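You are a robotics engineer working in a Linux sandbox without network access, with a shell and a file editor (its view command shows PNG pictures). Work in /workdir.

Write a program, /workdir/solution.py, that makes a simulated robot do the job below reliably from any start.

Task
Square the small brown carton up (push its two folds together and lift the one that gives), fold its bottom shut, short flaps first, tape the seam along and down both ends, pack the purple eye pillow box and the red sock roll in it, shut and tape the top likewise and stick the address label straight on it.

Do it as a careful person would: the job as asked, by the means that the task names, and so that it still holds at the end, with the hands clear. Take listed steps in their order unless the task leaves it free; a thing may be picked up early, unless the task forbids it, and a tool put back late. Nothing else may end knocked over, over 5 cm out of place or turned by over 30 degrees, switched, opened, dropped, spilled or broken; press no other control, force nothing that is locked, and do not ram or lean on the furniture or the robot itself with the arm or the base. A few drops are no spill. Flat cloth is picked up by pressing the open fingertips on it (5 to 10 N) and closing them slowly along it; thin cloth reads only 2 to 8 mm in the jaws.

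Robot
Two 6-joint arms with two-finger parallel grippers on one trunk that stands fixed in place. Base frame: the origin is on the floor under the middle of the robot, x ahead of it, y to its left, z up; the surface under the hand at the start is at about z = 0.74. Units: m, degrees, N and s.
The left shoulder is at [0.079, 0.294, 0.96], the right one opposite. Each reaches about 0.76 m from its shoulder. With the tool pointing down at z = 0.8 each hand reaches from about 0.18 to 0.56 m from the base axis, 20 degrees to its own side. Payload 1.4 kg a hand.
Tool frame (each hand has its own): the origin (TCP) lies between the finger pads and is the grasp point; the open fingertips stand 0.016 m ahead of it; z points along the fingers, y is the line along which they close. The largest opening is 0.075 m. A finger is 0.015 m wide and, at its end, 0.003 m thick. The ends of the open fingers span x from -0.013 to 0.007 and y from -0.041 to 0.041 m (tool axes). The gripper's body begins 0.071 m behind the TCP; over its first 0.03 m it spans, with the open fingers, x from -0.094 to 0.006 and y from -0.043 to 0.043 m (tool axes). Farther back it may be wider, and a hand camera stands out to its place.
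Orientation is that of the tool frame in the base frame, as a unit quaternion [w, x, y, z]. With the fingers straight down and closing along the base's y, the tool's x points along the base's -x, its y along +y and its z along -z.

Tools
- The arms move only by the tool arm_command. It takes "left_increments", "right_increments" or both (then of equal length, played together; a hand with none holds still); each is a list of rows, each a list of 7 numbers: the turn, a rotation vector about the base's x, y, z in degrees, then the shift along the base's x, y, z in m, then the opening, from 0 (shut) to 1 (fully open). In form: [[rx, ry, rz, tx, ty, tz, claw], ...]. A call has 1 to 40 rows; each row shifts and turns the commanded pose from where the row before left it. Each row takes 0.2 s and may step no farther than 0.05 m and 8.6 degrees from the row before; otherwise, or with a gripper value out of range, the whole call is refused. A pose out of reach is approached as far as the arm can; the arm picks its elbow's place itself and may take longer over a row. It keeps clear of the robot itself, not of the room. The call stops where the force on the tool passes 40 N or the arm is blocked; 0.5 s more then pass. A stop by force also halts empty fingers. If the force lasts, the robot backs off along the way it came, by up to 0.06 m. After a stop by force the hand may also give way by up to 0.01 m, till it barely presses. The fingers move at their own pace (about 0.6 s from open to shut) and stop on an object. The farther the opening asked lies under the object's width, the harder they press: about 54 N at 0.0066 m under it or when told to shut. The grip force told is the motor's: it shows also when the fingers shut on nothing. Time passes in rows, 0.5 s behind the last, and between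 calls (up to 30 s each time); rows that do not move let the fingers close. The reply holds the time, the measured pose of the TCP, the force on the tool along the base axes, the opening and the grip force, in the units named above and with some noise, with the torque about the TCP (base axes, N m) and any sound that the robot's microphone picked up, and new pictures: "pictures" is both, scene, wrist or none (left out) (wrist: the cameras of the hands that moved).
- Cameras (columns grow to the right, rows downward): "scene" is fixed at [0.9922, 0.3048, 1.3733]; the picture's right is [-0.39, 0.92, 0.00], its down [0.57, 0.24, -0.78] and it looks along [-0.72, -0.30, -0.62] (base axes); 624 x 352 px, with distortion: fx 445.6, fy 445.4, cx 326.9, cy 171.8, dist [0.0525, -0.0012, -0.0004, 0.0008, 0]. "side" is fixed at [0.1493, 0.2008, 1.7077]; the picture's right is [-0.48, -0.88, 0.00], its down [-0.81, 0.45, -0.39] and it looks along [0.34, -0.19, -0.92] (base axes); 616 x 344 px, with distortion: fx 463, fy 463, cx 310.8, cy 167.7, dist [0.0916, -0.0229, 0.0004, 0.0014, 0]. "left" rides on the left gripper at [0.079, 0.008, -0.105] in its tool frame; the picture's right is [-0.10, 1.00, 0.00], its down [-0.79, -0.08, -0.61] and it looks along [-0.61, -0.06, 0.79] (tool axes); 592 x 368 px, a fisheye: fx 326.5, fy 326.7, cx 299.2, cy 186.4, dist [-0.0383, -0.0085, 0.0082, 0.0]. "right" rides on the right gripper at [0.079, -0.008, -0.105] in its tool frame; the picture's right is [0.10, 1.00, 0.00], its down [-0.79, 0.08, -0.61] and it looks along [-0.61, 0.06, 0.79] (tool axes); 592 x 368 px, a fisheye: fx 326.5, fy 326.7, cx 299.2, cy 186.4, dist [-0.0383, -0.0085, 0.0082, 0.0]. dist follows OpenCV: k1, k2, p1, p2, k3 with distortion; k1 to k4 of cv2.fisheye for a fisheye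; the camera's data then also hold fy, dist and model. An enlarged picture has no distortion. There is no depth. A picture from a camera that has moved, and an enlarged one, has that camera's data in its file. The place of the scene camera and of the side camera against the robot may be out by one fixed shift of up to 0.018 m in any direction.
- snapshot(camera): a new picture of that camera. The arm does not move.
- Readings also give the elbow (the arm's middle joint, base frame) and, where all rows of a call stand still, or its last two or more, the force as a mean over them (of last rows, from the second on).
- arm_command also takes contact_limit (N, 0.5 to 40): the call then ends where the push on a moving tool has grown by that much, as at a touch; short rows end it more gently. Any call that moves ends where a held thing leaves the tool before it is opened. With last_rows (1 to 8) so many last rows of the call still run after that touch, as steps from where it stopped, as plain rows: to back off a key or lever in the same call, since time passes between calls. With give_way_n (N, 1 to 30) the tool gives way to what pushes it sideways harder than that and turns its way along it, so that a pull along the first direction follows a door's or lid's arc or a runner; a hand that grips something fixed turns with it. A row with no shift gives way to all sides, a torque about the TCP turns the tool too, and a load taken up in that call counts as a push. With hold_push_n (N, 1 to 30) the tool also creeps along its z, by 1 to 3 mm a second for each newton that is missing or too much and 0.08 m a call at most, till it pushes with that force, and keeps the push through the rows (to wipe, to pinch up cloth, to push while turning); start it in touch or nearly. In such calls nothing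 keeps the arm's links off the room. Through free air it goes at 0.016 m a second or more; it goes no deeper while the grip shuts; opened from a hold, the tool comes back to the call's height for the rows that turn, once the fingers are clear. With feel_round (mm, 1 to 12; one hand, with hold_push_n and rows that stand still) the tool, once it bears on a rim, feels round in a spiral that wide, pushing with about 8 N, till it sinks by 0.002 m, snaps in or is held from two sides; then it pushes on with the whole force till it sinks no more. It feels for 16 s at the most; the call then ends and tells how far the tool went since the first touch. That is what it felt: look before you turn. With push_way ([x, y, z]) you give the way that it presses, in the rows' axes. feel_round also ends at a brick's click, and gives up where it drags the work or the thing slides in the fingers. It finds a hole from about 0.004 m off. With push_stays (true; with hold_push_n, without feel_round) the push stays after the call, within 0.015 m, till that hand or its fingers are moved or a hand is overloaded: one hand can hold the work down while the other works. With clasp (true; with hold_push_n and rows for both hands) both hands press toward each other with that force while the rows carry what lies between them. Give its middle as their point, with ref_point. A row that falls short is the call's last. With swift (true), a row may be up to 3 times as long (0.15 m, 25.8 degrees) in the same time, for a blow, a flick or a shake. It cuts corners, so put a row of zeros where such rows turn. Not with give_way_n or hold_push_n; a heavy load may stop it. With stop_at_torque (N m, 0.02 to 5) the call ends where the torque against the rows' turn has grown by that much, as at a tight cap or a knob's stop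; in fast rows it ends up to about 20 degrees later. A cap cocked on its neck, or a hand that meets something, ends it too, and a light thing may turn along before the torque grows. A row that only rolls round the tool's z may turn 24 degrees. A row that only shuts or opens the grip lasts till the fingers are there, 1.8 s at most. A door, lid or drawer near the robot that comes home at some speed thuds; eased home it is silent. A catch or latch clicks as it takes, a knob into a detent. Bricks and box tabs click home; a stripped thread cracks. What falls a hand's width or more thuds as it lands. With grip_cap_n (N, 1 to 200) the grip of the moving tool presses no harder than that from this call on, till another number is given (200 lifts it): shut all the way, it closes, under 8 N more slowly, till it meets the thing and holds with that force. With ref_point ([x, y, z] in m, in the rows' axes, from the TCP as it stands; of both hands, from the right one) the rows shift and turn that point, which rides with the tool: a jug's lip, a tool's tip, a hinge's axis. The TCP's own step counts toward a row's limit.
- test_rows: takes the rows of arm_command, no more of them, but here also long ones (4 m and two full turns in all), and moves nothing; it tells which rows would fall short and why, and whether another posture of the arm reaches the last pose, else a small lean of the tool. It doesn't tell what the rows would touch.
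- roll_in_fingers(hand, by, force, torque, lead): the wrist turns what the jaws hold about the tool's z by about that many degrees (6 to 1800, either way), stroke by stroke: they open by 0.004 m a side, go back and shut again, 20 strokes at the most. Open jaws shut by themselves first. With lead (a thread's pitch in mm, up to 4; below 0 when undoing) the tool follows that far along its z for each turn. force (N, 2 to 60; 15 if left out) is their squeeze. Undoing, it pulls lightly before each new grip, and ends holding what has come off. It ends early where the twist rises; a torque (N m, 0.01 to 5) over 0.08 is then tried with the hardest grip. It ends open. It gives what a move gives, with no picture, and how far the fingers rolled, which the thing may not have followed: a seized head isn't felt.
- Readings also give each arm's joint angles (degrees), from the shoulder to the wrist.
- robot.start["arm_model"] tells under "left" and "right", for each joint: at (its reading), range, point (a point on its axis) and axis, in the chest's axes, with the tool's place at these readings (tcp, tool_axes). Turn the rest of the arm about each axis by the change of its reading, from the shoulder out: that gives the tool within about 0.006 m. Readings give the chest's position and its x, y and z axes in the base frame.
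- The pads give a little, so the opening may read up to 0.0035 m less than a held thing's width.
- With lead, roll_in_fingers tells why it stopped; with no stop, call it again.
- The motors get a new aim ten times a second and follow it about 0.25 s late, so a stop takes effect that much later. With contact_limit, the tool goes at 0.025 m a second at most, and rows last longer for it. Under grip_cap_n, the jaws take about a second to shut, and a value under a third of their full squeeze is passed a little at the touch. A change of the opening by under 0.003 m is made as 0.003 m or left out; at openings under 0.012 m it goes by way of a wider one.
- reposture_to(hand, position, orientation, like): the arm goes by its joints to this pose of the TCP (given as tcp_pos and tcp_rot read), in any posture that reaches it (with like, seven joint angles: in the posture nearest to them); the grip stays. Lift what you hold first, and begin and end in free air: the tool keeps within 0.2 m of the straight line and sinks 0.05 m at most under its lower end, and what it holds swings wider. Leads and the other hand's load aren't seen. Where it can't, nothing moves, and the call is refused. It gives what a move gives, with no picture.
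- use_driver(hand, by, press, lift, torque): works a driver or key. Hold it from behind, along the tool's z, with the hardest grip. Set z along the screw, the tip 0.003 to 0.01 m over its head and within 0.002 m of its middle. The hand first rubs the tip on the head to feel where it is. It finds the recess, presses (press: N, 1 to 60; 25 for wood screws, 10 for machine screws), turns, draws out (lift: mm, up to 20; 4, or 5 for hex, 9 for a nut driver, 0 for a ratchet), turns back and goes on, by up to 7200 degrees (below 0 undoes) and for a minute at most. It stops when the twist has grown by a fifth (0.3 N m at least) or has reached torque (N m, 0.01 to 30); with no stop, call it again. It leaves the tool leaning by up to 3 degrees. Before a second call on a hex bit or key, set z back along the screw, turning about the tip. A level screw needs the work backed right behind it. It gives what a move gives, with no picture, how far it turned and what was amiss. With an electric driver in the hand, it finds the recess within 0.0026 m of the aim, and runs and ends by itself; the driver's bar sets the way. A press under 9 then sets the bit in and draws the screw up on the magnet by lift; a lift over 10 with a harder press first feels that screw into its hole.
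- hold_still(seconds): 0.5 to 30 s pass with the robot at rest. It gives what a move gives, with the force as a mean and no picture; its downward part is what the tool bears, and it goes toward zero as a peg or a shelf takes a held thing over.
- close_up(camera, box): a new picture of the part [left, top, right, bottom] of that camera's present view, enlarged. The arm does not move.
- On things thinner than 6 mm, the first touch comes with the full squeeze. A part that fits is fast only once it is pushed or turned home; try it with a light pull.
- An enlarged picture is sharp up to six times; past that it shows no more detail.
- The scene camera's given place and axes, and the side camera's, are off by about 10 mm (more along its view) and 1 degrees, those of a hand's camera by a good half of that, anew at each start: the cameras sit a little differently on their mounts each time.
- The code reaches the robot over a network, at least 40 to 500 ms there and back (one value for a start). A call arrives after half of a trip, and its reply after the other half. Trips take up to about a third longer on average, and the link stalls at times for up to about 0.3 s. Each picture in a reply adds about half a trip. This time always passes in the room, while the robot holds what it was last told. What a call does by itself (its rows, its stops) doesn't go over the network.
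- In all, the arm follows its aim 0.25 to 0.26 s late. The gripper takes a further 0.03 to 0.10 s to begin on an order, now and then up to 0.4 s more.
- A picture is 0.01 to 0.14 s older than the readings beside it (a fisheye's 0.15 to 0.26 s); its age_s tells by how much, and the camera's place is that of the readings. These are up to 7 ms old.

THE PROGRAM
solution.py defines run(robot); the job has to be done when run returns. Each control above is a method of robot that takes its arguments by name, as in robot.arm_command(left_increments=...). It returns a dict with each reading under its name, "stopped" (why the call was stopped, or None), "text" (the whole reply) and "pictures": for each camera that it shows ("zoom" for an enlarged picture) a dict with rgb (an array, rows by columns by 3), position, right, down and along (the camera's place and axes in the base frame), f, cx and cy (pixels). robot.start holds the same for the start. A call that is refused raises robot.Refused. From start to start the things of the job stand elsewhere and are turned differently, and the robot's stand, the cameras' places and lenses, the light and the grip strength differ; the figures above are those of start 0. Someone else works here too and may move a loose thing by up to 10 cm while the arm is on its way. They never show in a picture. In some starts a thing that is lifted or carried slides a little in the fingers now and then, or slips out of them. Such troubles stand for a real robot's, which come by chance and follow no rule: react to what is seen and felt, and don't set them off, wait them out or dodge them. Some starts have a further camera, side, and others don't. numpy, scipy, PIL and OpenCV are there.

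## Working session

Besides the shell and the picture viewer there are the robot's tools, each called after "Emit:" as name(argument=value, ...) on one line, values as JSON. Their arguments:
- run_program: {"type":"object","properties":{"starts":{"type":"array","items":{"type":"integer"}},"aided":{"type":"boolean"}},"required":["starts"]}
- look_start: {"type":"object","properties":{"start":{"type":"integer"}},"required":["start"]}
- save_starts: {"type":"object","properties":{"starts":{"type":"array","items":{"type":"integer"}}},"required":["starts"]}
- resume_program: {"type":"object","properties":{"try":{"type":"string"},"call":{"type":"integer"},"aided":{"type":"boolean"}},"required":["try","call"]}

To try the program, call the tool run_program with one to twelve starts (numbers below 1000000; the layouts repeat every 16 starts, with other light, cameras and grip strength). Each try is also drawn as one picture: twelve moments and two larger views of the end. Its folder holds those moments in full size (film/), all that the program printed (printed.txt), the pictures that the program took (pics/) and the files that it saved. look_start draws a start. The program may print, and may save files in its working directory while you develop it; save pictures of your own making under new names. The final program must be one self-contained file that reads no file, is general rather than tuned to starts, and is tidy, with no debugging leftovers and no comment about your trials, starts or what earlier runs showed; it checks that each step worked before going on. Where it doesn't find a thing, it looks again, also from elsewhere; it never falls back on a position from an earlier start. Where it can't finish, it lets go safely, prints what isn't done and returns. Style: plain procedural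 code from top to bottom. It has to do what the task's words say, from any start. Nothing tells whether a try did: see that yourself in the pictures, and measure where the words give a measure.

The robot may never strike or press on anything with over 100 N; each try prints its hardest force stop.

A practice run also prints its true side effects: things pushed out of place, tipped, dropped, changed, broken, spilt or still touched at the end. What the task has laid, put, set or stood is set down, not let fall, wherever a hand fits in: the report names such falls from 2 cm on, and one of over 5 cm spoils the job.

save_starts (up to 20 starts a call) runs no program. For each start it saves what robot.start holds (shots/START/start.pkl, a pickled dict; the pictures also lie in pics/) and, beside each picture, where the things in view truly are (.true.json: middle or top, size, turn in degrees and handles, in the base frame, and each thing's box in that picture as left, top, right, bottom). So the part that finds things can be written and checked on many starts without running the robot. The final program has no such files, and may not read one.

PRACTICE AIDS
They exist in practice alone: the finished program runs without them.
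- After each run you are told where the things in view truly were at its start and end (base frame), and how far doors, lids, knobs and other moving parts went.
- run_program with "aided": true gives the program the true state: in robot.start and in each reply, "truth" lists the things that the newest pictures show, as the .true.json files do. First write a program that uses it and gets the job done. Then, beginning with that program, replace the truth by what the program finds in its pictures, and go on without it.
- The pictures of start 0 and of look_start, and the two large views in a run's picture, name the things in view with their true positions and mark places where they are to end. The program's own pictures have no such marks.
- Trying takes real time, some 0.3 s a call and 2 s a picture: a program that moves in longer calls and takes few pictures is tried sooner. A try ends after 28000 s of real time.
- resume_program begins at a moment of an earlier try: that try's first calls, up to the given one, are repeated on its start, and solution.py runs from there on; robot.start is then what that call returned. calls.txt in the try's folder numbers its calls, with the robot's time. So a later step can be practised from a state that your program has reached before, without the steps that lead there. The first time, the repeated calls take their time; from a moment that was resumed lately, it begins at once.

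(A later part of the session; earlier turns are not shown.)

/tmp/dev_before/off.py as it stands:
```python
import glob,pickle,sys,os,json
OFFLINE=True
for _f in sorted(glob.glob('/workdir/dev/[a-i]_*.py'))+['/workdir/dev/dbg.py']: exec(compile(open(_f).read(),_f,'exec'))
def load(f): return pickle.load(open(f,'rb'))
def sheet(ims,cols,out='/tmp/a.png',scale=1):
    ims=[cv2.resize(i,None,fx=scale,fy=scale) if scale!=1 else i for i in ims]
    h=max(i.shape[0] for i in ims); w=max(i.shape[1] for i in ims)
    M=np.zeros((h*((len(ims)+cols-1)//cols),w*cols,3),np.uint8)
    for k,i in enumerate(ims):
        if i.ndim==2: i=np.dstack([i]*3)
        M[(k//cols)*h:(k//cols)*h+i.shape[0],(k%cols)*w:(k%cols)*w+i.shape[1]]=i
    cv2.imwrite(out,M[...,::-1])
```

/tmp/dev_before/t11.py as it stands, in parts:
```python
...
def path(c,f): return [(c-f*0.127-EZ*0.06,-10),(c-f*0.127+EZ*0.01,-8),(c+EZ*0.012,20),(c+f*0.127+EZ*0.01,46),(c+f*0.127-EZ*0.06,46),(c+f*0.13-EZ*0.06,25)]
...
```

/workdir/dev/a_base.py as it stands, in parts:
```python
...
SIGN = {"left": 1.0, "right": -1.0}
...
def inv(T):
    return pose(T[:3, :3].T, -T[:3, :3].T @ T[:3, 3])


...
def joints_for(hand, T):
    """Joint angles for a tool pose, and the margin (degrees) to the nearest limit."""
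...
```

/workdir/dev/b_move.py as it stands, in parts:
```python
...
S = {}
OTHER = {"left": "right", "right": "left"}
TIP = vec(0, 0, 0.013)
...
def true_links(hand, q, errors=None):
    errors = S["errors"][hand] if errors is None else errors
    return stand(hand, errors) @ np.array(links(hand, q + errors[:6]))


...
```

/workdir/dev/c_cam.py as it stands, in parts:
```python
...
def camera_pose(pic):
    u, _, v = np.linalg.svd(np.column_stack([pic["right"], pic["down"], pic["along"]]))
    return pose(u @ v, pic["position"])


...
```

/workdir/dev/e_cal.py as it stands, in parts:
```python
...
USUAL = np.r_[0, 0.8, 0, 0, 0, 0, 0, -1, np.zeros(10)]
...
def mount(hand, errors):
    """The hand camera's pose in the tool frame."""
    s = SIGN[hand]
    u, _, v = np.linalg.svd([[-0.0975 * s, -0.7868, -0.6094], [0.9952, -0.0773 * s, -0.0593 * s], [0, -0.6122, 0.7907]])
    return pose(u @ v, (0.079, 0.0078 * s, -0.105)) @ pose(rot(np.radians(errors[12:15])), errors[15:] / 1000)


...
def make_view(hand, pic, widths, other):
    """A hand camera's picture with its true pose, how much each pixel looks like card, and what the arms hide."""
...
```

View /tmp/m.png

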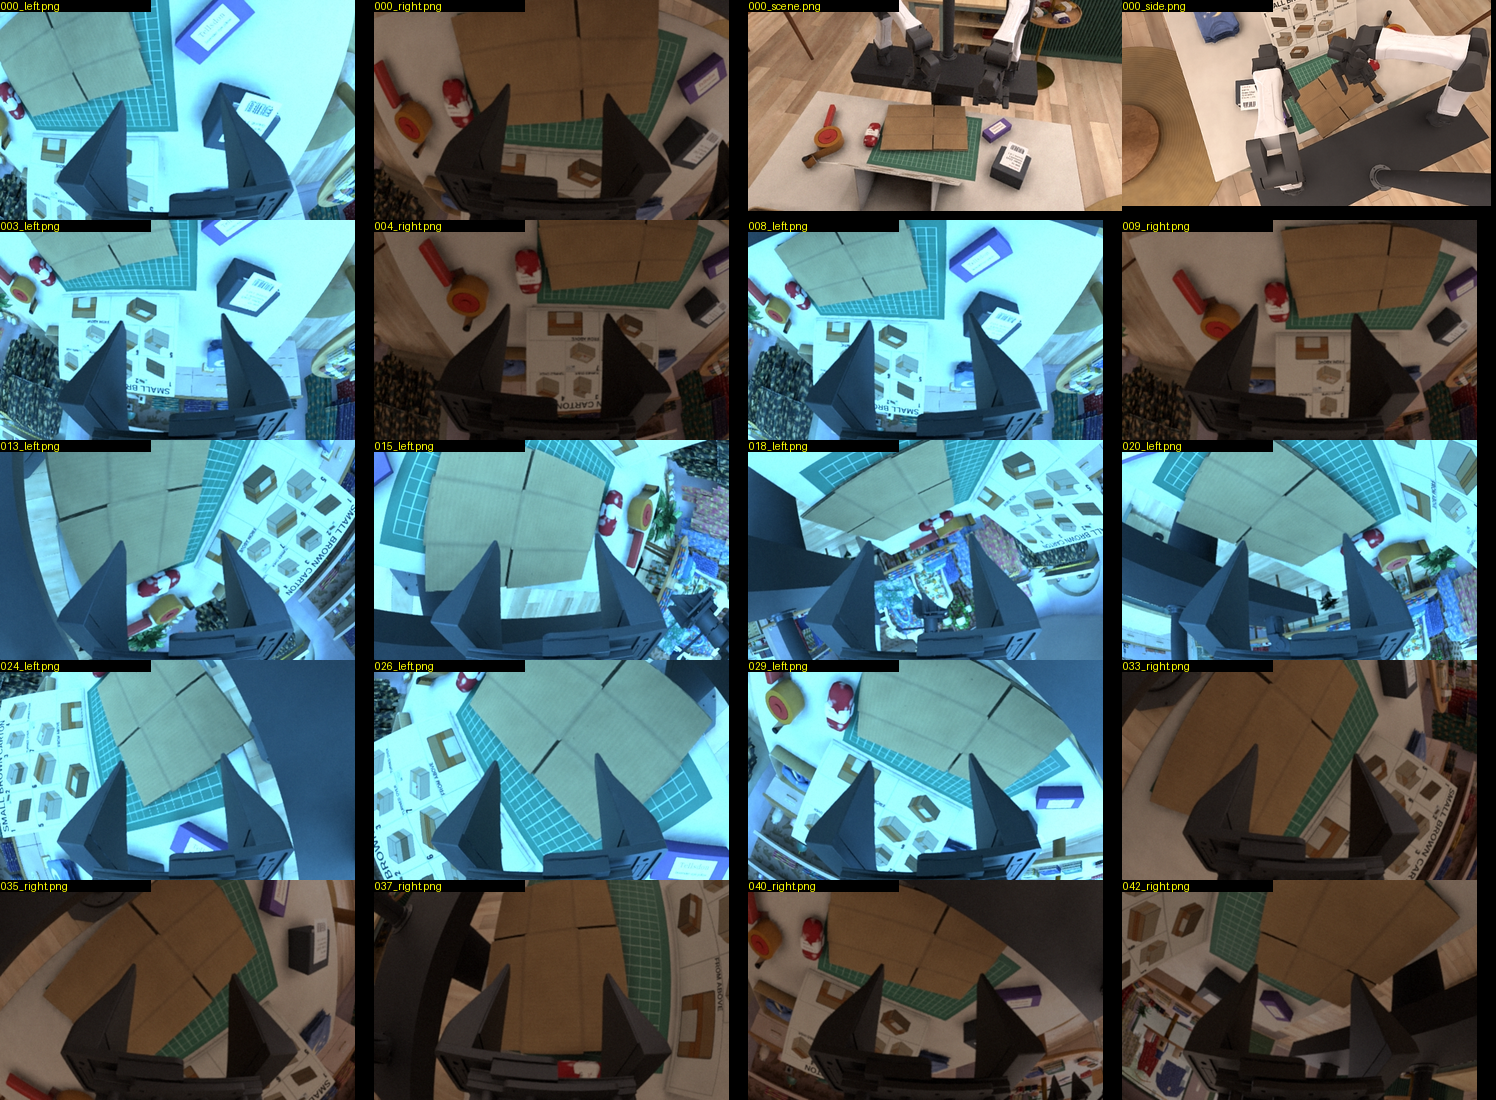

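```bash
cd /workdir; cat dev/c_cam.py dev/d_fit.py; cat dev/t60.py; ls shots | wc -l; ls shots | tr '\n' ' '
```

```text
# ---------------------------------------------------------------- cameras

def camera_pose(pic):
    u, _, v = np.linalg.svd(np.column_stack([pic["right"], pic["down"], pic["along"]]))
    return pose(u @ v, pic["position"])


def project(pic, T, points):
    """Pixels of base-frame points in a picture whose camera stands at T."""
    p = (np.asarray(points, float) - T[:3, 3]) @ T[:3, :3]
    k = pic.get("dist")
    if pic.get("model") == "fisheye":
        r = np.hypot(p[..., 0], p[..., 1]) + 1e-12
        a = np.arctan2(r, p[..., 2])
        s = a * (1 + k[0] * a ** 2 + k[1] * a ** 4 + k[2] * a ** 6 + k[3] * a ** 8) / r
        x, y = p[..., 0] * s, p[..., 1] * s
    else:
        z = np.maximum(p[..., 2], 1e-3)
        x, y = p[..., 0] / z, p[..., 1] / z
        if k is not None:
            r = np.minimum(x * x + y * y, 2.0)
            s = 1 + k[0] * r + k[1] * r * r + k[4] * r ** 3
            x, y = (x * s + 2 * k[2] * x * y + k[3] * (r + 2 * x * x), y * s + k[2] * (r + 2 * y * y) + 2 * k[3] * x * y)
    return np.stack([pic["f"] * x + pic["cx"], pic.get("fy", pic["f"]) * y + pic["cy"]], -1)


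def rays(pic, T, pixels):
    """Unit directions in the base frame that the pixels look along."""
    pixels = np.asarray(pixels, float)
    x = (pixels[..., 0] - pic["cx"]) / pic["f"]
    y = (pixels[..., 1] - pic["cy"]) / pic.get("fy", pic["f"])
    k = pic.get("dist")
    r = np.hypot(x, y) + 1e-12
    a = r.copy()
    if pic.get("model") == "fisheye":
        for _ in range(8):
            a = r / (1 + k[0] * a ** 2 + k[1] * a ** 4 + k[2] * a ** 6 + k[3] * a ** 8)
    else:
        for _ in range(0 if k is None else 8):
            a = r / (1 + k[0] * a ** 2 + k[1] * a ** 4 + k[4] * a ** 6)
        a = np.arctan(a)
    return np.stack([x / r * np.sin(a), y / r * np.sin(a), np.cos(a)], -1) @ T[:3, :3].T


# ---------------------------------------------------------------- shapes, and fitting them to pictures

LENGTH, WIDTH, HEIGHT, BOARD, FLAP = 0.22, 0.15, 0.1015, 0.0035, 0.076
SHUT_SKEW = 87.5


def carton_slabs(T, skew, flaps):
    """The carton's panels as (pose, half size): four walls, four bottom flaps, four top flaps.

    Its frame has x along the length, y from the front wall to the back wall and z from bottom to top.
    Walls and flaps go front, left, back, right; a flap is open at 0 degrees and shut at 90.
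    """
    lean = vec(-math.cos(math.radians(skew)), math.sin(math.radians(skew)), 0) * WIDTH
    a, b = vec(-LENGTH / 2, -WIDTH / 2, 0), vec(LENGTH / 2, -WIDTH / 2, 0)
    corners = [a, b, b + lean, a + lean]
    walls, ends = [], [[], []]
    for k in range(4):
        p, q = corners[k], corners[(k + 1) % 4]
        along, size = unit(q - p), np.linalg.norm(q - p)
        inward = vec(-along[1], along[0], 0)
        middle = (p + q) / 2 - inward * BOARD / 2
        high = HEIGHT / 2 - BOARD * (k % 2)
        walls.append((T @ pose(np.column_stack([along, inward, EZ]), middle), vec(size / 2, BOARD / 2, high)))
        for end, up in enumerate((-EZ, EZ)):
            angle = math.radians(flaps[4 * end + k])
            out = up * math.cos(angle) + inward * math.sin(angle)
            R = np.column_stack([along, np.cross(out, along), out])
            ends[end].append((T @ pose(R, middle + up * high + out * FLAP / 2),
                              vec(size / 2 - (0.005 if k % 2 else 0.001), BOARD / 2, FLAP / 2)))
    return walls + ends[0] + ends[1]


def cast(slabs, origin, directions):
    """Distance to the first slab along each ray; inf where there is none."""
    depth = np.full(len(directions), np.inf)
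    for T, half in slabs:
        o, d = (origin - T[:3, 3]) @ T[:3, :3], directions @ T[:3, :3]
        d = np.where(np.abs(d) < 1e-9, 1e-9, d)
        near, far = ((-np.sign(d) * half - o) / d).max(1), ((np.sign(d) * half - o) / d).min(1)
        hit = (near < far) & (near > 0) & (near < depth)
        depth[hit] = near[hit]
    return depth


def slab_edges(half, spacing):
    """Points along a slab's edges in its own frame, with the edges' directions."""
    points, ways = [], []
    for k in range(3):
        n = int(2 * half[k] / spacing)
        if n < 2:
            continue
        for s in (-1, 1):
            for t in (-1, 1):
                p = np.zeros((n, 3))
                p[:, k] = (np.arange(n) + 0.5) / n * 2 - 1
                p[:, (k + 1) % 3], p[:, (k + 2) % 3] = s, t
                points.append(p * half)
                ways.append(np.tile(np.eye(3)[k], (n, 1)))
    return np.vstack(points), np.vstack(ways)


def block(xs, ys, zs):
    return list(itertools.product(xs, ys, zs))


def gripper_parts(width):
    """Corner points of the convex parts of a hand, in its tool frame."""
    parts = []
    for s in (-1, 1):
        y = s * width / 2
        middle = block((-0.056, 0.008), (y, y + s * 0.026), (-0.055,))
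        parts.append(block((-0.009, 0.007), (y, y + s * 0.003), (0.016,)) + middle)
        parts.append(middle + block((-0.094, 0.008), (y, y + s * 0.028), (-0.065, -0.075)))
    side = max(0.045, width / 2 + 0.028)
    parts.append(block((-0.094, 0.008), (-side, side), (-0.068, -0.1)))
    parts.append(block((-0.085, -0.012), (-0.032, 0.032), (-0.1, -0.2)))
    parts.append(block((-0.012, 0.102), (-0.014, 0.014), (-0.106, -0.136)))
    return [np.array(p) for p in parts]


def hull_mask(pic, C, parts):
    """The pixels that convex parts, given by their corners in the base frame, cover."""
    mask = np.zeros(pic["rgb"].shape[:2], np.uint8)
    t = np.linspace(0, 1, 5)[:, None, None, None]
    for p in parts:
        p = (p[:, None] * t + p[None] * (1 - t)).reshape(-1, 3)
        p = p[(p - C[:3, 3]) @ C[:3, 2] > 0.012]
        if len(p) > 2:
            cv2.fillConvexPoly(mask, cv2.convexHull(np.clip(project(pic, C, p), -5000, 5000).astype(np.int32)), 1)
    return mask


def grow(mask, n):
    return cv2.dilate(mask.astype(np.uint8), cv2.getStructuringElement(cv2.MORPH_ELLIPSE, (2 * n + 1, 2 * n + 1))) > 0


def tint(rgb):
    """Logarithms of red over green and of blue over green, which shade hardly changes."""
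    v = np.log(np.asarray(rgb, np.float32) + 6)
    return np.stack([v[..., 0] - v[..., 1], v[..., 2] - v[..., 1]], -1)


def sample(image, pixels):
    pixels = np.asarray(pixels, np.float32)
    flat = pixels.reshape(-1, 2)
    flat = np.vstack([flat, np.zeros((-len(flat) % 512, 2), np.float32)]).reshape(-1, 512, 2)
    out = cv2.remap(image, flat[..., 0], flat[..., 1], cv2.INTER_LINEAR, borderMode=cv2.BORDER_REPLICATE)
    return out.reshape(-1, *image.shape[2:])[:pixels.size // 2].reshape(pixels.shape[:-1] + image.shape[2:])


def find_edges(view, C, slabs, reach):
    """Pairs points on the outline of the slabs with the edges that the picture shows near them."""
    pic, eye = view["pic"], C[:3, 3]
    parts = [slab_edges(half, 0.01) for _, half in slabs]
    index = np.concatenate([np.full(len(p), k) for k, (p, _) in enumerate(parts)])
    local = np.vstack([p for p, _ in parts])
    world = np.vstack([apply(T, p) for (T, _), (p, _) in zip(slabs, parts)])
    way = np.vstack([w @ T[:3, :3].T for (T, _), (_, w) in zip(slabs, parts)])
    at = project(pic, C, world)
    along = project(pic, C, world + 0.001 * way) - at
    along /= np.linalg.norm(along, axis=1, keepdims=True) + 1e-9
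    normal = along[:, ::-1] * (1, -1)
    far = np.linalg.norm(world - eye, axis=1)
    rows, columns = pic["rgb"].shape[:2]
    keep = ((world - eye) @ C[:3, 2] > 0.02) & (at > 3).all(1) & (at < (columns - 4, rows - 4)).all(1)
    keep[keep] = cast(slabs, eye, (world - eye)[keep] / far[keep, None]) > far[keep] - 0.001
    index, local, at, along, normal = (v[keep] for v in (index, local, at, along, normal))
    if not len(at):
        return None
    behind, before = (np.isinf(cast(slabs, eye, rays(pic, C, at + s * 0.7 * normal))) for s in (-1, 1))
    normal[behind] *= -1
    keep = (behind != before) & np.isinf(cast(slabs, eye, rays(pic, C, at + 4 * normal)))
    index, local, at, along, normal = (v[keep] for v in (index, local, at, along, normal))
    if not len(at):
        return None
    steps = np.arange(-reach - 3, reach + 4)
    grid = (at[:, None, None] + normal[:, None, None] * steps[None, :, None, None]
            + along[:, None, None] * np.arange(-2, 3)[None, None, :, None])
    colour, like, hidden = (sample(view[k], grid).mean(2) for k in ("tone", "like", "hidden"))
    hidden = np.maximum(hidden, ((grid < 0) | (grid > (columns - 1, rows - 1))).any((2, 3)))
    change = np.linalg.norm(colour[:, 2:] - colour[:, :-2], axis=2)
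    strong = change[:, 2:-2]
    peak = (strong >= change[:, 1:-3]) & (strong >= change[:, 3:-1])
    inside, outside = like[:, :-6], like[:, 6:]
    worth = np.clip(inside - outside, 0.03, 1) * inside
    seen = (hidden[:, :-6] < 0.1) & (hidden[:, 6:] < 0.1) & (hidden[:, 3:-3] < 0.1)
    score = np.minimum(strong / 0.12, 1) * worth * peak * seen * np.exp(-0.5 * (steps[3:-3] / reach) ** 2)
    best, n = score.argmax(1), np.arange(len(at))
    a, b, c = (change[n, best + k] for k in (1, 2, 3))
    offset = steps[3:-3][best] + np.clip(0.5 * (a - c) / np.minimum(a - 2 * b + c, -1e-6), -0.5, 0.5)
    weight = score[n, best]
    return dict(index=index, local=local, normal=normal, found=at + normal * offset[:, None], offset=offset,
                weight=np.where(weight > 0.08, np.sqrt(weight), 0), open=seen[:, reach])


def edge_misses(view, C, slabs, edges):
    T = np.array([T for T, _ in slabs])[edges["index"]]
    world = np.einsum("nij,nj->ni", T[:, :3, :3], edges["local"]) + T[:, :3, 3]
    return ((project(view["pic"], C, world) - edges["found"]) * edges["normal"]).sum(1)


def fit_edges(views, model, x0, spread, reaches):
    """Moves the numbers x, each within about its spread, till model(x) lies on the pictures' edges.

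    model(x) gives the slabs and each view's camera pose. Returns x and the share of edges that agree.
    """
    x, spread = np.array(x0, float), np.array(spread, float)
    for reach in reaches:
        slabs, cameras = model(x)
        found = [find_edges(v, C, slabs, reach) for v, C in zip(views, cameras)]
        if all(e is None for e in found):
            return x, 0.0
        weight, shown = (np.concatenate([e[k] for e in found if e]) for k in ("weight", "open"))

        def misses(x):
            slabs, cameras = model(x)
            return np.concatenate([edge_misses(v, C, slabs, e) for v, C, e in zip(views, cameras, found) if e])
        r = misses(x)
        J = np.column_stack([(misses(x + 0.01 * d) - r) / 0.01 for d in np.diag(spread)])
        u, step = (x - x0) / spread, np.zeros(len(x))
        for scale in np.geomspace(reach, max(0.8, reach / 5), 8):
            w = weight ** 2 / (1 + ((r + J @ step) / scale) ** 2) ** 2 / max(1.5, reach / 4) ** 2
            step = -np.linalg.solve((J.T * w) @ J + np.eye(len(x)), (J.T * w) @ r + u)
        x += step * spread
    agree = (np.abs(misses(x)) < 2) & (weight > 0)
    return x, (agree & shown).sum() / max(20, shown.sum())
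from t50 import *
def state(p): S.clear(); S.update(pickle.load(open('/workdir/runs/'+p+'.pkl','rb')))
def put_carton(x,y,hd):
    T=S["carton"]["T"]; note_carton(T); note_carton(on_table(x,y,hd)@inv(footing())@T)
if __name__=='__main__':
    for p in ('093_start52/ready','093_start48/ready','093_start55/ready'):
        state(p); print(p,S['mat'],{k:(T[:2,3].round(3),round(yaw_of(T))) for k,T in S['items'].items()},S['things']['clutter'][0][0][0,3]-0.15,S['places'])
16
0 1 10 11 12 13 14 15 2 3 4 5 6 7 8 9 
```

```bash
cd /workdir; cat dev/e_find.py; grep -n "tint\|\"rgb\"\|tone\|\"like\"\|brown" dev/[f-i]_*.py
```

```text
# ---------------------------------------------------------------- finding the loose things
# Each thing's frame has x along its length and z up. The gun's x runs from the handle to the roller,
# the label's from its free end to its far end.

def brick(*half):
    return block(*[(-h, h) for h in half])


def disc(x, y, radius, zs):
    return [(x + radius * math.cos(a), y + radius * math.sin(a), z) for a in np.arange(16) * math.pi / 8 for z in zs]


SHAPES = dict(box=[("purple", brick(0.0625, 0.026, 0.018)), ("light", block((-0.038, 0.038), (-0.017, 0.017), (0.018,)))],
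              sock=[("wool", brick(0.058, 0.013, 0.008) + brick(0.047, 0.026, 0.009) + brick(0.047, 0.015, 0.02)),
                    ("light", block((-0.02, 0.02), (-0.022, 0.022), (0.018,)))],
              gun=[("red", block((-0.153, -0.029), (-0.029, -0.004), (-0.014, 0.014))),
                   ("orange", disc(0.0355, 0.009, 0.0545, (-0.023, 0.025))), ("red", disc(0.0355, 0.009, 0.037, (0.027,)))],
              label=[("dark", block((-0.033, 0.085), (-0.06, 0.06), (-0.075, -0.001))), ("light", block((-0.057, 0.057), (-0.038, 0.038), (0,)))])
BULK = dict(box=[((0, 0, 0), (0.0625, 0.026, 0.018))], sock=[((0, 0, 0), (0.058, 0.026, 0.02))],
            gun=[((0.0355, 0.009, 0), (0.05, 0.05, 0.029)), ((-0.09, -0.0165, 0), (0.063, 0.014, 0.016)), ((0.12, -0.04, 0), (0.033, 0.022, 0.027))],
            label=[((0.026, 0, -0.038), (0.059, 0.06, 0.037)), ((0, 0, 0), (0.057, 0.038, 0.001))])
HANDS = dict(gun="right", sock="right", box="left", label="left")
LEVELS = dict(box=0.018, sock=0.02, gun=0.029, label=0.075)


def colours(view):
    """For each colour of the things, how much each pixel speaks for it or against it; 0 where the arms hide it."""
    if "colours" not in view:
        red, blue = (view["tint"] - S["brown"][view["hand"]]).transpose(2, 0, 1)
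        bright = cv2.GaussianBlur(view["pic"]["rgb"], (0, 0), 0.7).max(2).astype(np.float32)
        grey = np.minimum(0.2 - np.abs(red + 0.22), 0.25 - np.abs(blue - 0.35)) / 0.05
        dark = np.minimum((0.53 - bright / np.percentile(bright[view["hidden"] == 0], 75)) / 0.08, grey)
        found = dict(purple=np.minimum((blue - 0.55) / 0.12, (0.22 - np.abs(red)) / 0.06), red=(red - 0.38) / 0.15,
                     orange=np.minimum((-0.22 - blue) / 0.12, (0.55 - red) / 0.1), dark=dark)
        found["light"] = -0.5 * np.clip(np.max(list(found.values()), 0), 0, 1)
        found.update(card=np.maximum(4 * view["like"] - 1.2, found["orange"]), paper=1 - 4 * view["like"], wool=found["red"])
        view["colours"] = {name: np.clip(c, -0.6, 1) * (1 - view["hidden"]) for name, c in found.items()}
    return view["colours"]


def paint(outlines, size):
    """For each pixel, one more than the number of the last outline that covers it."""
    canvas = np.zeros(size[::-1], np.uint8)
    for k, outline in outlines:
        cv2.fillConvexPoly(canvas, cv2.convexHull((outline * 16).astype(np.int32)), k + 1, shift=4)
    return canvas


def likeness(views, parts, T=np.eye(4)):
    """How much the pixels speak for convex parts at T, how many of their coloured ones show, and how many they have."""
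    total = np.zeros(3)
    for view in views:
        outlines = [np.clip(project(view["pic"], view["C"], apply(T, points)), -200, 800) for _, points in parts]
        low = np.vstack(outlines).min(0).astype(int) - 1
        names = list(dict.fromkeys(colour for colour, _ in parts))
        canvas = paint([(names.index(colour), o - low) for (colour, _), o in zip(parts, outlines)], np.vstack(outlines).max(0).astype(int) + 2 - low)
        (u, v), (rows, columns) = np.maximum(low, 0), view["hidden"].shape
        within = canvas[v - low[1]:max(0, rows - low[1]), u - low[0]:max(0, columns - low[0])]
        window = np.s_[v:v + within.shape[0], u:u + within.shape[1]]
        for k, colour in enumerate(names, 1):
            total[0] += colours(view)[colour][window][within == k].sum()
            if colour != "light":
                total[1:] += (1 - view["hidden"][window][within == k]).sum(), np.count_nonzero(canvas == k)
    return total


def shows(views, parts, T, least=0.35):
    speaks, shown, covered = likeness(views, parts, T)
    S["why"] = "%.2f/%.2f" % (speaks / max(shown, 1), shown / max(covered, 1))  # dev
    return speaks > least * shown and shown > 0.3 * covered


def climb(worth, x, steps, halvings):
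    """Moves the numbers x to where they are worth the most, in ever smaller steps."""
    x, best = np.array(x, float), worth(x)
    for k in range(halvings):
        moves = [s * d / 2 ** k for d in np.diag(steps) for s in (1, -1)]
        for _ in range(12):
            last = best
            for d in moves:
                value = worth(x + d)
                if value > best:
                    x, best = x + d, value
            if best == last:
                break
    return best, x


def spot(views, name, near=None):
    """The pose of a thing that lies on the table, within 0.14 m of near if that is given; None where it does not show."""
    z = TABLE + LEVELS[name]
    x, y = np.meshgrid(np.arange(0.1, 0.9, CELL), np.arange(-0.8, 0.8, CELL), indexing="ij")
    possible = (x > S["mat"][0] - 0.2) & (x < 0.78) & (np.abs(y - S["mat"][1] - 0.2 * SIGN[HANDS[name]]) < 0.42)
    if near is not None:
        possible &= np.hypot(x - near[0, 3], y - near[1, 3]) < 0.14
    for view in views:
        gun = [apply(S["items"]["gun"], points) for _, points in SHAPES["gun"] if "gun" in S["items"]]
        colours(view)["wool"] = colours(view)["red"] * ~grow(hull_mask(view["pic"], view["C"], gun), 6)
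    maps = []
    for colour, points in SHAPES[name]:
        laid = [level_map(view, colours(view)[colour], z + 0.7 * np.max(points, 0)[2]) for view in views]
        maps.append((sum(c * shown for c, shown in laid) / np.maximum(sum(shown for _, shown in laid), 1)).astype(np.float32))
    starts = []
    for yaw in range(-90, 90 if name in ("box", "sock") else 270, 12):
        canvas = paint(enumerate((np.array(points) @ turn(EZ, yaw).T)[:, 1::-1] / CELL + 40 for _, points in SHAPES[name]), (81, 81))
        total = possible * sum(cv2.filter2D(m, -1, (canvas == k).astype(np.float32)) for k, m in enumerate(maps, 1))
        starts.append((x.flat[total.argmax()], y.flat[total.argmax()], yaw))

    def placed(p):
        return pose(turn(EZ, p[2]), (p[0], p[1], z))

    def worth(p):
        return likeness(views, SHAPES[name], placed(p))[0]

    rough = max((climb(worth, p, (0.008, 0.008, 6), 1) for p in sorted(starts, key=worth)[-5:]), key=lambda found: found[0])
    T = placed(climb(worth, rough[1], (0.004, 0.004, 3), 4)[1])
    return T if shows(views, SHAPES[name], T) else None


def bulk(name, T):
    return [(T @ pose(np.eye(3), centre), vec(*half)) for centre, half in BULK[name]]


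def note_item(name, T):
    S["items"][name], S["things"][name] = T, bulk(name, T)


def search(names):
    """Looks over the table, from more and more places, till these things are found."""
    looks = (-0.09, 0.3, 0), (0.04, 0.4, 20), (-0.1, 0.45, -20), (0.05, 0.22, 0), (-0.08, 0.08, 0), (0.12, 0.4, -25)
    for hand in SIGN:
        wanted, views = [name for name in names if HANDS[name] == hand], []
        for k, (x, y, turned) in enumerate(looks):
            if not wanted:
                break
            try:
                views.append(watch(hand, vec(S["mat"][0] + x, S["mat"][1] + SIGN[hand] * y, TABLE), 0.4, 60, SIGN[hand] * turned))
            except Trouble:
                continue
            for name in list(wanted) if k else []:
                T = spot(views, name)
                if T is not None:
                    note_item(name, T)
                    wanted.remove(name)
        if wanted:
            raise Trouble(f"the {wanted[0]} is not to be seen")


def locate(name):
    """Takes a close look at a thing, following it where it no longer lies as it was last seen."""
    for k, turned in enumerate((0, 30, -30, 0, 30, -30)):
        near = S["items"][name]
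        target = apply(near, dict(gun=(-0.02, 0, 0)).get(name, (0, 0, 0)))
        T = spot([watch(HANDS[name], target, 0.27 + 0.05 * (name == "gun") + 0.04 * (k % 3), 62, turned)], name, near)
        if T is not None:
            note_item(name, T)
            tell_item(name)  # dev
            if np.linalg.norm((T - near)[:3, 3]) < 0.025:
                return T
        elif k in (1, 3):
            search([name])
    raise Trouble(f"the {name} is not to be seen well")


def survey():
    """Notes the leaflet that stands behind the mat, what may lie behind that, and the things of the job."""
    x, y = S["mat"]
    S["things"]["leaflet"] = [(pose(turn(EY, 20), (x + 0.235, y + 0.05, 0.873)), vec(0.012, 0.28, 0.145))]
    search(list(HANDS))
    behind = max(x + 0.27, max(box_corners(slab)[:, 0].max() for name in HANDS for slab in S["things"][name]) + 0.02)
    S["things"]["clutter"] = [(pose(np.eye(3), (behind + 0.15, y, TABLE)), vec(0.15, 0.7, 0.15))]


def flap_contrast(view, slabs, k):
    """How clearly the picture shows card that ends at the three free edges of a flap."""
    (T, half), eye, t, total = slabs[4 + k], view["C"][:3, 3], np.linspace(-0.9, 0.9, 18)[:, None], 0
    for way, out in ((EX, EZ), (EZ, EX), (EZ, -EX)):
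        points = apply(T, (t * way + out) * half)
        at, inner = (project(view["pic"], view["C"], p) for p in (points, points - 0.005 * T[:3, :3] @ out))
        along = np.gradient(at, axis=0)
        length = np.linalg.norm(along, axis=1)
        normal = along[:, ::-1] * (1, -1) / length[:, None]
        normal *= np.sign(((at - inner) * normal).sum(1))[:, None]
        far = np.linalg.norm(points - eye, axis=1)
        shown = cast(slabs[:4 + k] + slabs[5 + k:], eye, (points - eye) / far[:, None]) > far - 0.002
        shown &= (at > 4).all(1) & (at < np.array(view["hidden"].shape[::-1]) - 5).all(1) & (sample(view["hidden"], at) < 0.1)
        if shown.sum() > 3:
            tones = np.array([sample(view["tone"], at + d * normal)[shown].mean(0) for d in (-3, -1.5, 0, 1.5, 3)])
            step = np.linalg.norm(tones[2:] - tones[:-2], axis=1).max()
            card = sample(view["like"], at - 4 * normal)[shown].mean()
            total += (min(step, 0.5) * min(1, 2 * card) - 0.1) * length[shown].sum()
    return total


def fit_carton(views, guess, loose, free):
    """Near a guess, how well the carton suits the pictures, how clearly they show it, and its pose, skew and flaps."""
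    skew, flaps, centre = S["carton"]["skew"], S["carton"]["flaps"].copy(), guess[:3, 3] * (1, 1, 0)

    def placed(x):
        return pose(turn(EZ, x[2]), centre + (x[0], x[1], 0)) @ shifted(guess, -centre), x[3] if loose else skew, flaps

    def panels(x):
        return [("card", box_corners(slab)) for slab in carton_slabs(*placed(x))]

    def contrast(k, angle):
        flaps[k] = angle
        slabs = carton_slabs(*placed(x))
        return sum(flap_contrast(view, slabs, k) for view in views) * (1 - abs(angle - S["carton"]["flaps"][k]) / 220)

    worth, x = climb(lambda x: likeness(views, panels(x))[0], (0, 0, 0, skew), (0.02, 0.02, 6, 12), 3)
    for reaches in ((10, 6, 4), (6, 4, 3)):
        for k in free:
            flaps[k] = max(range(-6, 136 if k % 2 else 94, 3), key=lambda angle: contrast(k, angle))
        x, share = fit_edges(views, lambda x: (carton_slabs(*placed(x)), [v["C"] for v in views]), x, (0.01, 0.01, 4, 6), reaches)
    return worth * share, shows(views, panels(x), np.eye(4), 0.5) * share, placed(x)


def see_carton(*guesses, free=()):
    """Looks at the carton with both hands and notes how it lies.

    A guess is a pose of the carton, which may be off by a shift and a turn on the table. The free flaps may stand at any angle.
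    Till its short bottom flaps are down the opened carton may be skewed, which shows at the corners behind the open fingers.
    """
    loose, best = S["carton"]["skew"] > 25 and S["carton"]["flaps"][[1, 3]].min() < 60, 0.25
    for turned in (0, 25, -25, 10):
        target = middle() + 0.01 * EZ
        try:
            S["views"] = [watch(hand, target, 0.38, 55, SIGN[hand] * turned) for hand in SIGN]
        except Trouble:
            withdraw()
            continue
        views = S["views"] + ([look_with_shut_fingers("right")] if loose or free else [])
        _, clear, state = max((fit_carton(views, T, loose, free) for T in guesses or [S["carton"]["T"]]), key=lambda fit: fit[0])
        if clear > best:
            note_carton(*state)
            best = clear if np.linalg.norm((middle() - target)[:2]) < 0.06 else 0.25
        tell_carton(views, clear, target)  # dev
        if best > (0.5 if turned else 0.58):
            return
    raise Trouble("the carton does not lie as it should")
dev/h_tape.py:135:    tape, *card = (np.median(sample(view["tone"], project(view["pic"], view["C"], points)), 0) for points in strips)
dev/h_tape.py:144:    print("  tape seen", [(shows([view], patch, F), S["why"])[1] for patch in patches for view in S["views"]], leg_contrast(far, -1), leg_contrast(S["views"][0], 1)); S["far"] = far["pic"]["rgb"]; dump_views("t%d" % upper_end(), S["views"] + [far])  # dev
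```

```bash
cd /workdir; cat py.sh; cat runs/126_start191/pics/003_left.json; cat dev/t50.py | head -40; head -20 runs/126_start191/calls.txt | cut -c1-200; cat dev/a_base.py; ls shots/0 shots/0/*
```

```text
#!/bin/bash
# py.sh script : run with dev/ on the path
rm -f /tmp/m.png; cd /workdir/dev; PYTHONPATH=/workdir/dev:$PYTHONPATH python3 "$@"
{"position": [0.1506, 0.2159, 1.0995], "right": [0.0948, 0.9945, -0.0443], "down": [0.5155, -0.011, 0.8568], "along": [0.8516, -0.1041, -0.5137], "f": 326.5, "cx": 299.2, "cy": 186.4, "fy": 326.7, "dist": [-0.0383, -0.0085, 0.0082, 0.0], "model": "fisheye", "age_s": 0.187}import sys; sys.path.insert(0,'/workdir/dev')
from off import *
def views_of(path):
    d=pickle.load(open(path,'rb')); S.clear(); S.update(d['state']); return [make_view(v['hand'],v['pic'],v['widths'],v['other']) for v in d['views']],d
def overlay(v,parts,T):
    im=v['pic']['rgb'].copy(); hid=v['hidden']>0; im[hid]=im[hid]//4*3+np.uint8([0,0,50])
    for c,p in parts: cv2.polylines(im,[cv2.convexHull(project(v['pic'],v['C'],apply(T,p)).astype(np.int32))],True,(0,255,0),1)
    return im
if __name__=='__main__':
    ims=[]
    for f in ('079_start34/v_hgun','078_start34/v_hgun'):
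        (v,),d=views_of(f'/workdir/runs/{f}.pkl'); ims.append(overlay(v,SHAPES['gun'],S['items']['gun']))
    Image.fromarray(np.hstack(ims)).save('/tmp/a.png')
1 1.4 s arm_command
2 3.0 s arm_command
3 3.1 s snapshot
4 3.3 s snapshot
5 4.5 s arm_command
6 5.6 s arm_command
7 5.7 s snapshot
8 5.8 s snapshot
9 8.0 s arm_command
10 12.9 s arm_command
11 13.1 s snapshot
12 16.6 s arm_command
13 16.7 s snapshot
14 19.7 s arm_command
15 19.8 s snapshot
16 21.8 s arm_command
17 21.9 s snapshot
18 30.7 s arm_command
19 31.5 s arm_command
20 31.6 s snapshot
import itertools
import math
import re
import numpy as np
import cv2
from scipy.optimize import least_squares
from scipy.spatial.transform import Rotation

TABLE = 0.74
CELL = 0.004
SIGN = {"left": 1.0, "right": -1.0}
LOW = np.array([-148.0, -88.0, 2.0, -88.0, 2.0, -118.0])
HIGH = np.array([173.0, 118.0, 175.0, 88.0, 178.0, 118.0])
EX, EY, EZ = np.eye(3)


def vec(*a):
    return np.array(a, float)


def unit(v):
    v = np.asarray(v, float)
    return v / np.linalg.norm(v)


def turn(axis, degrees):
    return cv2.Rodrigues(unit(axis) * math.radians(degrees))[0]


def rot(v):
    return cv2.Rodrigues(np.asarray(v, float))[0]


def unrot(R):
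    return Rotation.from_matrix(R).as_rotvec()


def pose(R, p):
    T = np.eye(4)
    T[:3, :3], T[:3, 3] = R, p
    return T


def inv(T):
    return pose(T[:3, :3].T, -T[:3, :3].T @ T[:3, 3])


def apply(T, p):
    return np.asarray(p, float) @ T[:3, :3].T + T[:3, 3]


def aim(z, x):
    """Tool axes with the fingers along z and the camera's side towards x."""
    z = unit(z)
    x = unit(np.asarray(x, float) - z * np.dot(x, z))
    return np.column_stack([x, np.cross(z, x), z])


def links(hand, q):
    """Frames of the six links and of the tool, for joint angles in degrees."""
    s = SIGN[hand]
    T = pose(turn(EZ, -s * q[0]), (0.06, 0.3 * s, 0.96))
    out = [T]
    for shift, axis, angle in (((0.02, 0, 0), EY, q[1]), ((0, 0, 0.264), EY, q[2] - 90),
                               ((0.245, 0, 0.06), EY, q[3]), ((0.074, 0, 0), EZ, s * (q[4] - 90)),
                               ((0, 0, 0), EX, -s * q[5])):
        T = T @ pose(turn(axis, angle), shift)
        out.append(T)
    out.append(T @ pose(aim(EX, -EZ), (0.1663, 0, -0.044)))
    return out


def joints_for(hand, T):
    """Joint angles for a tool pose, and the margin (degrees) to the nearest limit."""
    s = SIGN[hand]
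    w = apply(T, (-0.044, 0, -0.1663)) - (0.06, 0.3 * s, 0.96)
    yaw = math.atan2(w[1], w[0])
    R = turn(EZ, -math.degrees(yaw)) @ T[:3, :3]
    side = math.asin(np.clip(R[1, 2], -1, 1))
    pitch = math.atan2(-R[2, 2], R[0, 2])
    x = (turn(EY, math.degrees(pitch)) @ turn(EZ, math.degrees(side))).T @ R[:, 0]
    roll = math.atan2(x[1], -x[2])
    r = math.hypot(w[0], w[1]) - 0.02 - 0.074 * math.cos(pitch)
    h = w[2] + 0.074 * math.sin(pitch)
    upper, fore, d = 0.264, math.hypot(0.245, 0.06), math.hypot(r, h)
    far = max(0.0, d - (upper + fore))
    bend = math.acos(np.clip((d * d - upper ** 2 - fore ** 2) / (2 * upper * fore), -1, 1))
    q1 = math.degrees(math.atan2(r, h) - math.atan2(fore * math.sin(bend), upper + fore * math.cos(bend)))
    q2 = math.degrees(bend + math.atan2(0.06, 0.245))
    q = vec(-s * math.degrees(yaw), q1, q2, math.degrees(pitch) - q1 - q2 + 90,
            90 + s * math.degrees(side), -s * math.degrees(roll))
    margin = min(np.min(q - LOW), np.min(HIGH - q), math.degrees(bend) - 15 - 1000 * far)
    return q, margin


def read_pose(reply, hand):
    w, x, y, z = reply[hand + "_tcp_rot"]
    return pose(Rotation.from_quat([x, y, z, w]).as_matrix(), reply[hand + "_tcp_pos"])


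def read_joints(reply, hand):
    return np.array(reply[hand + "_joint angles"], float)[[0, 1, 3, 4, 5, 6]]
shots/0/start.pkl

shots/0:
pics
start.pkl

shots/0/pics:
000_left.json
000_left.png
000_left.true.json
000_right.json
000_right.png
000_right.true.json
000_scene.json
000_scene.png
000_scene.true.json
000_side.json
000_side.png
000_side.true.json
```

```bash
cd /workdir; cat dev/off.py; sed -n 1,140p dev/b_move.py; cat > dev/t90.py <<'E'
from t60 import *
import json, glob, os
def load_pic(path):
    p=json.load(open(path[:-4]+'.json')); p['rgb']=np.array(Image.open(path).convert('RGB')); return p
def fresh():
    S.clear(); S.update(errors={h:USUAL.copy() for h in SIGN}, brown={}, things={}, items={}, push={h:(TIP,np.zeros(3)) for h in SIGN}, weight={h:(TIP,np.zeros(3)) for h in SIGN})
def pair(l,r):
    pics=dict(left=load_pic(l),right=load_pic(r))
    q={h:joints_for(h,camera_pose(pics[h])@inv(mount(h,np.zeros(18))))[0] for h in SIGN}
    return [make_view(h,pics[h],{k:0.075 for k in SIGN},true_links(OTHER[h],q[OTHER[h]])) for h in SIGN]
def first_pair(run,k=0):
    return pair(*[sorted(glob.glob(f'{run}/pics/*_{h}.png'))[1+k] for h in SIGN])
E
```

```text
import glob,pickle,sys,os,json
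OFFLINE=True
for _f in sorted(glob.glob('/workdir/dev/[a-i]_*.py'))+['/workdir/dev/dbg.py']: exec(compile(open(_f).read(),_f,'exec'))
def load(f): return pickle.load(open(f,'rb'))
def sheet(ims,cols,out='/tmp/a.png',scale=1):
    ims=[cv2.resize(i,None,fx=scale,fy=scale) if scale!=1 else i for i in ims]
    h=max(i.shape[0] for i in ims); w=max(i.shape[1] for i in ims)
    M=np.zeros((h*((len(ims)+cols-1)//cols),w*cols,3),np.uint8)
    for k,i in enumerate(ims):
        if i.ndim==2: i=np.dstack([i]*3)
        M[(k//cols)*h:(k//cols)*h+i.shape[0],(k%cols)*w:(k%cols)*w+i.shape[1]]=i
    cv2.imwrite(out,M[...,::-1])


# ---------------------------------------------------------------- motion
# Poses are true ones in the base frame; S["errors"] turns them into what each arm reads.

S = {}
OTHER = {"left": "right", "right": "left"}
TIP = vec(0, 0, 0.013)
STIFFNESS = vec(80, 80, 80, 10, 10, 10)
STICK = vec(0.2, 0.47, 0.38, 0.45, 0.35, 0.35)
MOST_LEAD = vec(6, 6, 6, 14, 14, 10)
TRUNK = [(pose(np.eye(3), (0.02, 0, 0.845)), vec(0.14, 0.42, 0.03)), (pose(np.eye(3), (-0.02, 0, 1.1)), vec(0.04, 0.04, 0.4))]


class Trouble(Exception):
    pass


def begin(robot):
    S.clear()
    S.update(robot=robot, reply=robot.start, claw={h: 1.0 for h in SIGN}, load={h: None for h in SIGN}, held={h: None for h in SIGN},
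             errors={h: np.zeros(18) for h in SIGN}, things={}, items={}, heard=[], astray=set(), looking=set(), brown={},
             goal={}, told={}, lead={}, drag={}, push={}, weight={h: (TIP, np.zeros(3)) for h in SIGN})
    take_stock(SIGN)


def stand(hand, errors):
    shoulder = pose(np.eye(3), (0.06, 0.3 * SIGN[hand], 0.96))
    return shoulder @ pose(rot(np.radians(errors[6:9])), errors[9:12] / 1000) @ inv(shoulder)


def true_links(hand, q, errors=None):
    errors = S["errors"][hand] if errors is None else errors
    return stand(hand, errors) @ np.array(links(hand, q + errors[:6]))


def joints(hand, T):
    """The joint readings at which the tool truly is at T, and their margin to the limits."""
    errors = S["errors"][hand]
    q = joints_for(hand, inv(stand(hand, errors)) @ T)
    return q[0] - errors[:6], min(q[1] + 8, np.min(q[0] - errors[:6] - LOW), np.min(HIGH - q[0] + errors[:6]))


def tool(hand):
    return true_links(hand, joints_for(hand, read_pose(S["reply"], hand))[0])[-1]


def at_tip(R, p, point=TIP):
    return pose(R, np.asarray(p, float) - R @ point)


def shifted(T, d):
    return pose(T[:3, :3], T[:3, 3] + np.asarray(d, float))


def backed(T, d):
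    return shifted(T, -d * T[:3, 2])


def raised(hand, T, rise):
    """The pose with the fingertips higher by rise, pitched as little as the arm's reach asks."""
    across = np.cross(EZ, T[:3, 3] - (0.06, 0.3 * SIGN[hand], 0))
    ways = [at_tip(turn(across, pitch) @ T[:3, :3], apply(T, TIP) + rise * EZ) for pitch in (0, -3, 3, -6, 6, -10, 10, -15, 15)]
    return max(ways, key=lambda W: min(joints(hand, W)[1], 6))


def between(A, B, t):
    R = rot(unrot(B[:3, :3] @ A[:3, :3].T) * t) @ A[:3, :3]
    return pose(R, A[:3, 3] + t * (B[:3, 3] - A[:3, 3]))


def gap(A, B):
    return np.linalg.norm(B[:3, 3] - A[:3, 3]), math.degrees(np.linalg.norm(unrot(B[:3, :3] @ A[:3, :3].T)))


def levers(hand, q, point):
    """For each joint, the degrees that it gives to a force at a point of the tool and to a torque."""
    frames = np.array(links(hand, q))
    axes = frames[range(6), :3, (2, 1, 1, 1, 2, 0)] * vec(-SIGN[hand], 1, 1, 1, SIGN[hand], -SIGN[hand])[:, None]
    return np.degrees(np.c_[np.cross(axes, apply(frames[6], point) - frames[:6, :3, 3]), axes] / STIFFNESS[:, None])


def strain(hand, q):
    """How far the joints' aims must run ahead for the hand to bear its load and give its push."""
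    return sum((levers(hand, q, point)[:, :3] @ force for point, force in (S["weight"][hand], S["push"][hand]) if force.any()), np.zeros(6))


def mend(hands, gain=1.0):
    """Lets the joints' aims run ahead by what the soft joints trail, leaving a push as strong as it is."""
    for h in hands:
        (point, force), goal, now = S["push"][h], S["goal"][h], tool(h)
        way = force / max(np.linalg.norm(force), 1e-9)
        trail = joints(h, shifted(goal, way * ((apply(now, point) - apply(goal, point)) @ way)))[0] - joints(h, now)[0]
        S["lead"][h] = np.clip(S["lead"][h] + gain * trail, -MOST_LEAD, MOST_LEAD)


def anchor(hand):
    """Takes the place where the hand has come to rest as its goal; its aim stays."""
    S["lead"][hand] = S["lead"][hand] + joints(hand, S["goal"][hand])[0] - joints(hand, tool(hand))[0]
    S["goal"][hand] = tool(hand)


def push(hand, force=(0, 0, 0), point=TIP):
    S["push"][hand] = (point, np.array(force, float))


def relax(hands):
    for hand in hands:
        S["lead"][hand] = np.zeros(6)
        push(hand)


def move(paths, claw=None, step=0.02, wait=0, **options):
    """Leads the hands through their lists of poses together."""
    paths = {h: (list(p) if isinstance(p, list) else [p]) for h, p in paths.items()}
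    for h, c in (claw or {}).items():
        S["claw"][h] = float(np.clip(c, 0, 1))
        paths.setdefault(h, [S["goal"][h]])
    S["looking"] -= set(paths)
    track = {h: [S["goal"][h]] for h in paths}
    for k in range(max(len(p) for p in paths.values())):
        legs = {h: (track[h][-1], p[min(k, len(p) - 1)]) for h, p in paths.items()}
        gaps = [gap(*leg) for leg in legs.values()]
        n = max(1, math.ceil(max(max(d / step, a / min(7.5, 300 * step)) for d, a in gaps) - 1e-6))
        for h, leg in legs.items():
            track[h] += [between(*leg, (i + 1) / n) for i in range(n)]
    told = {}
    for h, poses in track.items():
        audit(h, poses)  # dev
        if joints(h, poses[-1])[1] < min(-2, joints(h, poses[0])[1] - 1):
            raise Trouble(f"the {h} arm does not reach")
        angles = np.array([q + strain(h, q) for q in (joints(h, T)[0] for T in poses)]) + S["lead"][h]
        fading = np.clip(1 - np.arange(len(poses)) / min(len(poses) - 1, 4), 0, 1)
        angles += fading[:, None] * (joints_for(h, S["told"][h])[0] - STICK * S["drag"][h] - angles[0])
        told[h] = [S["told"][h]]
        for last, q in zip(angles, angles[1:]):
            S["drag"][h] = np.clip(S["drag"][h] + (q - last) / 0.2, -1, 1)
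            told[h].append(links(h, np.clip(q + STICK * S["drag"][h], LOW + 1, HIGH - 1))[-1])
    stopped = play(told, wait, options)
    if stopped:
```

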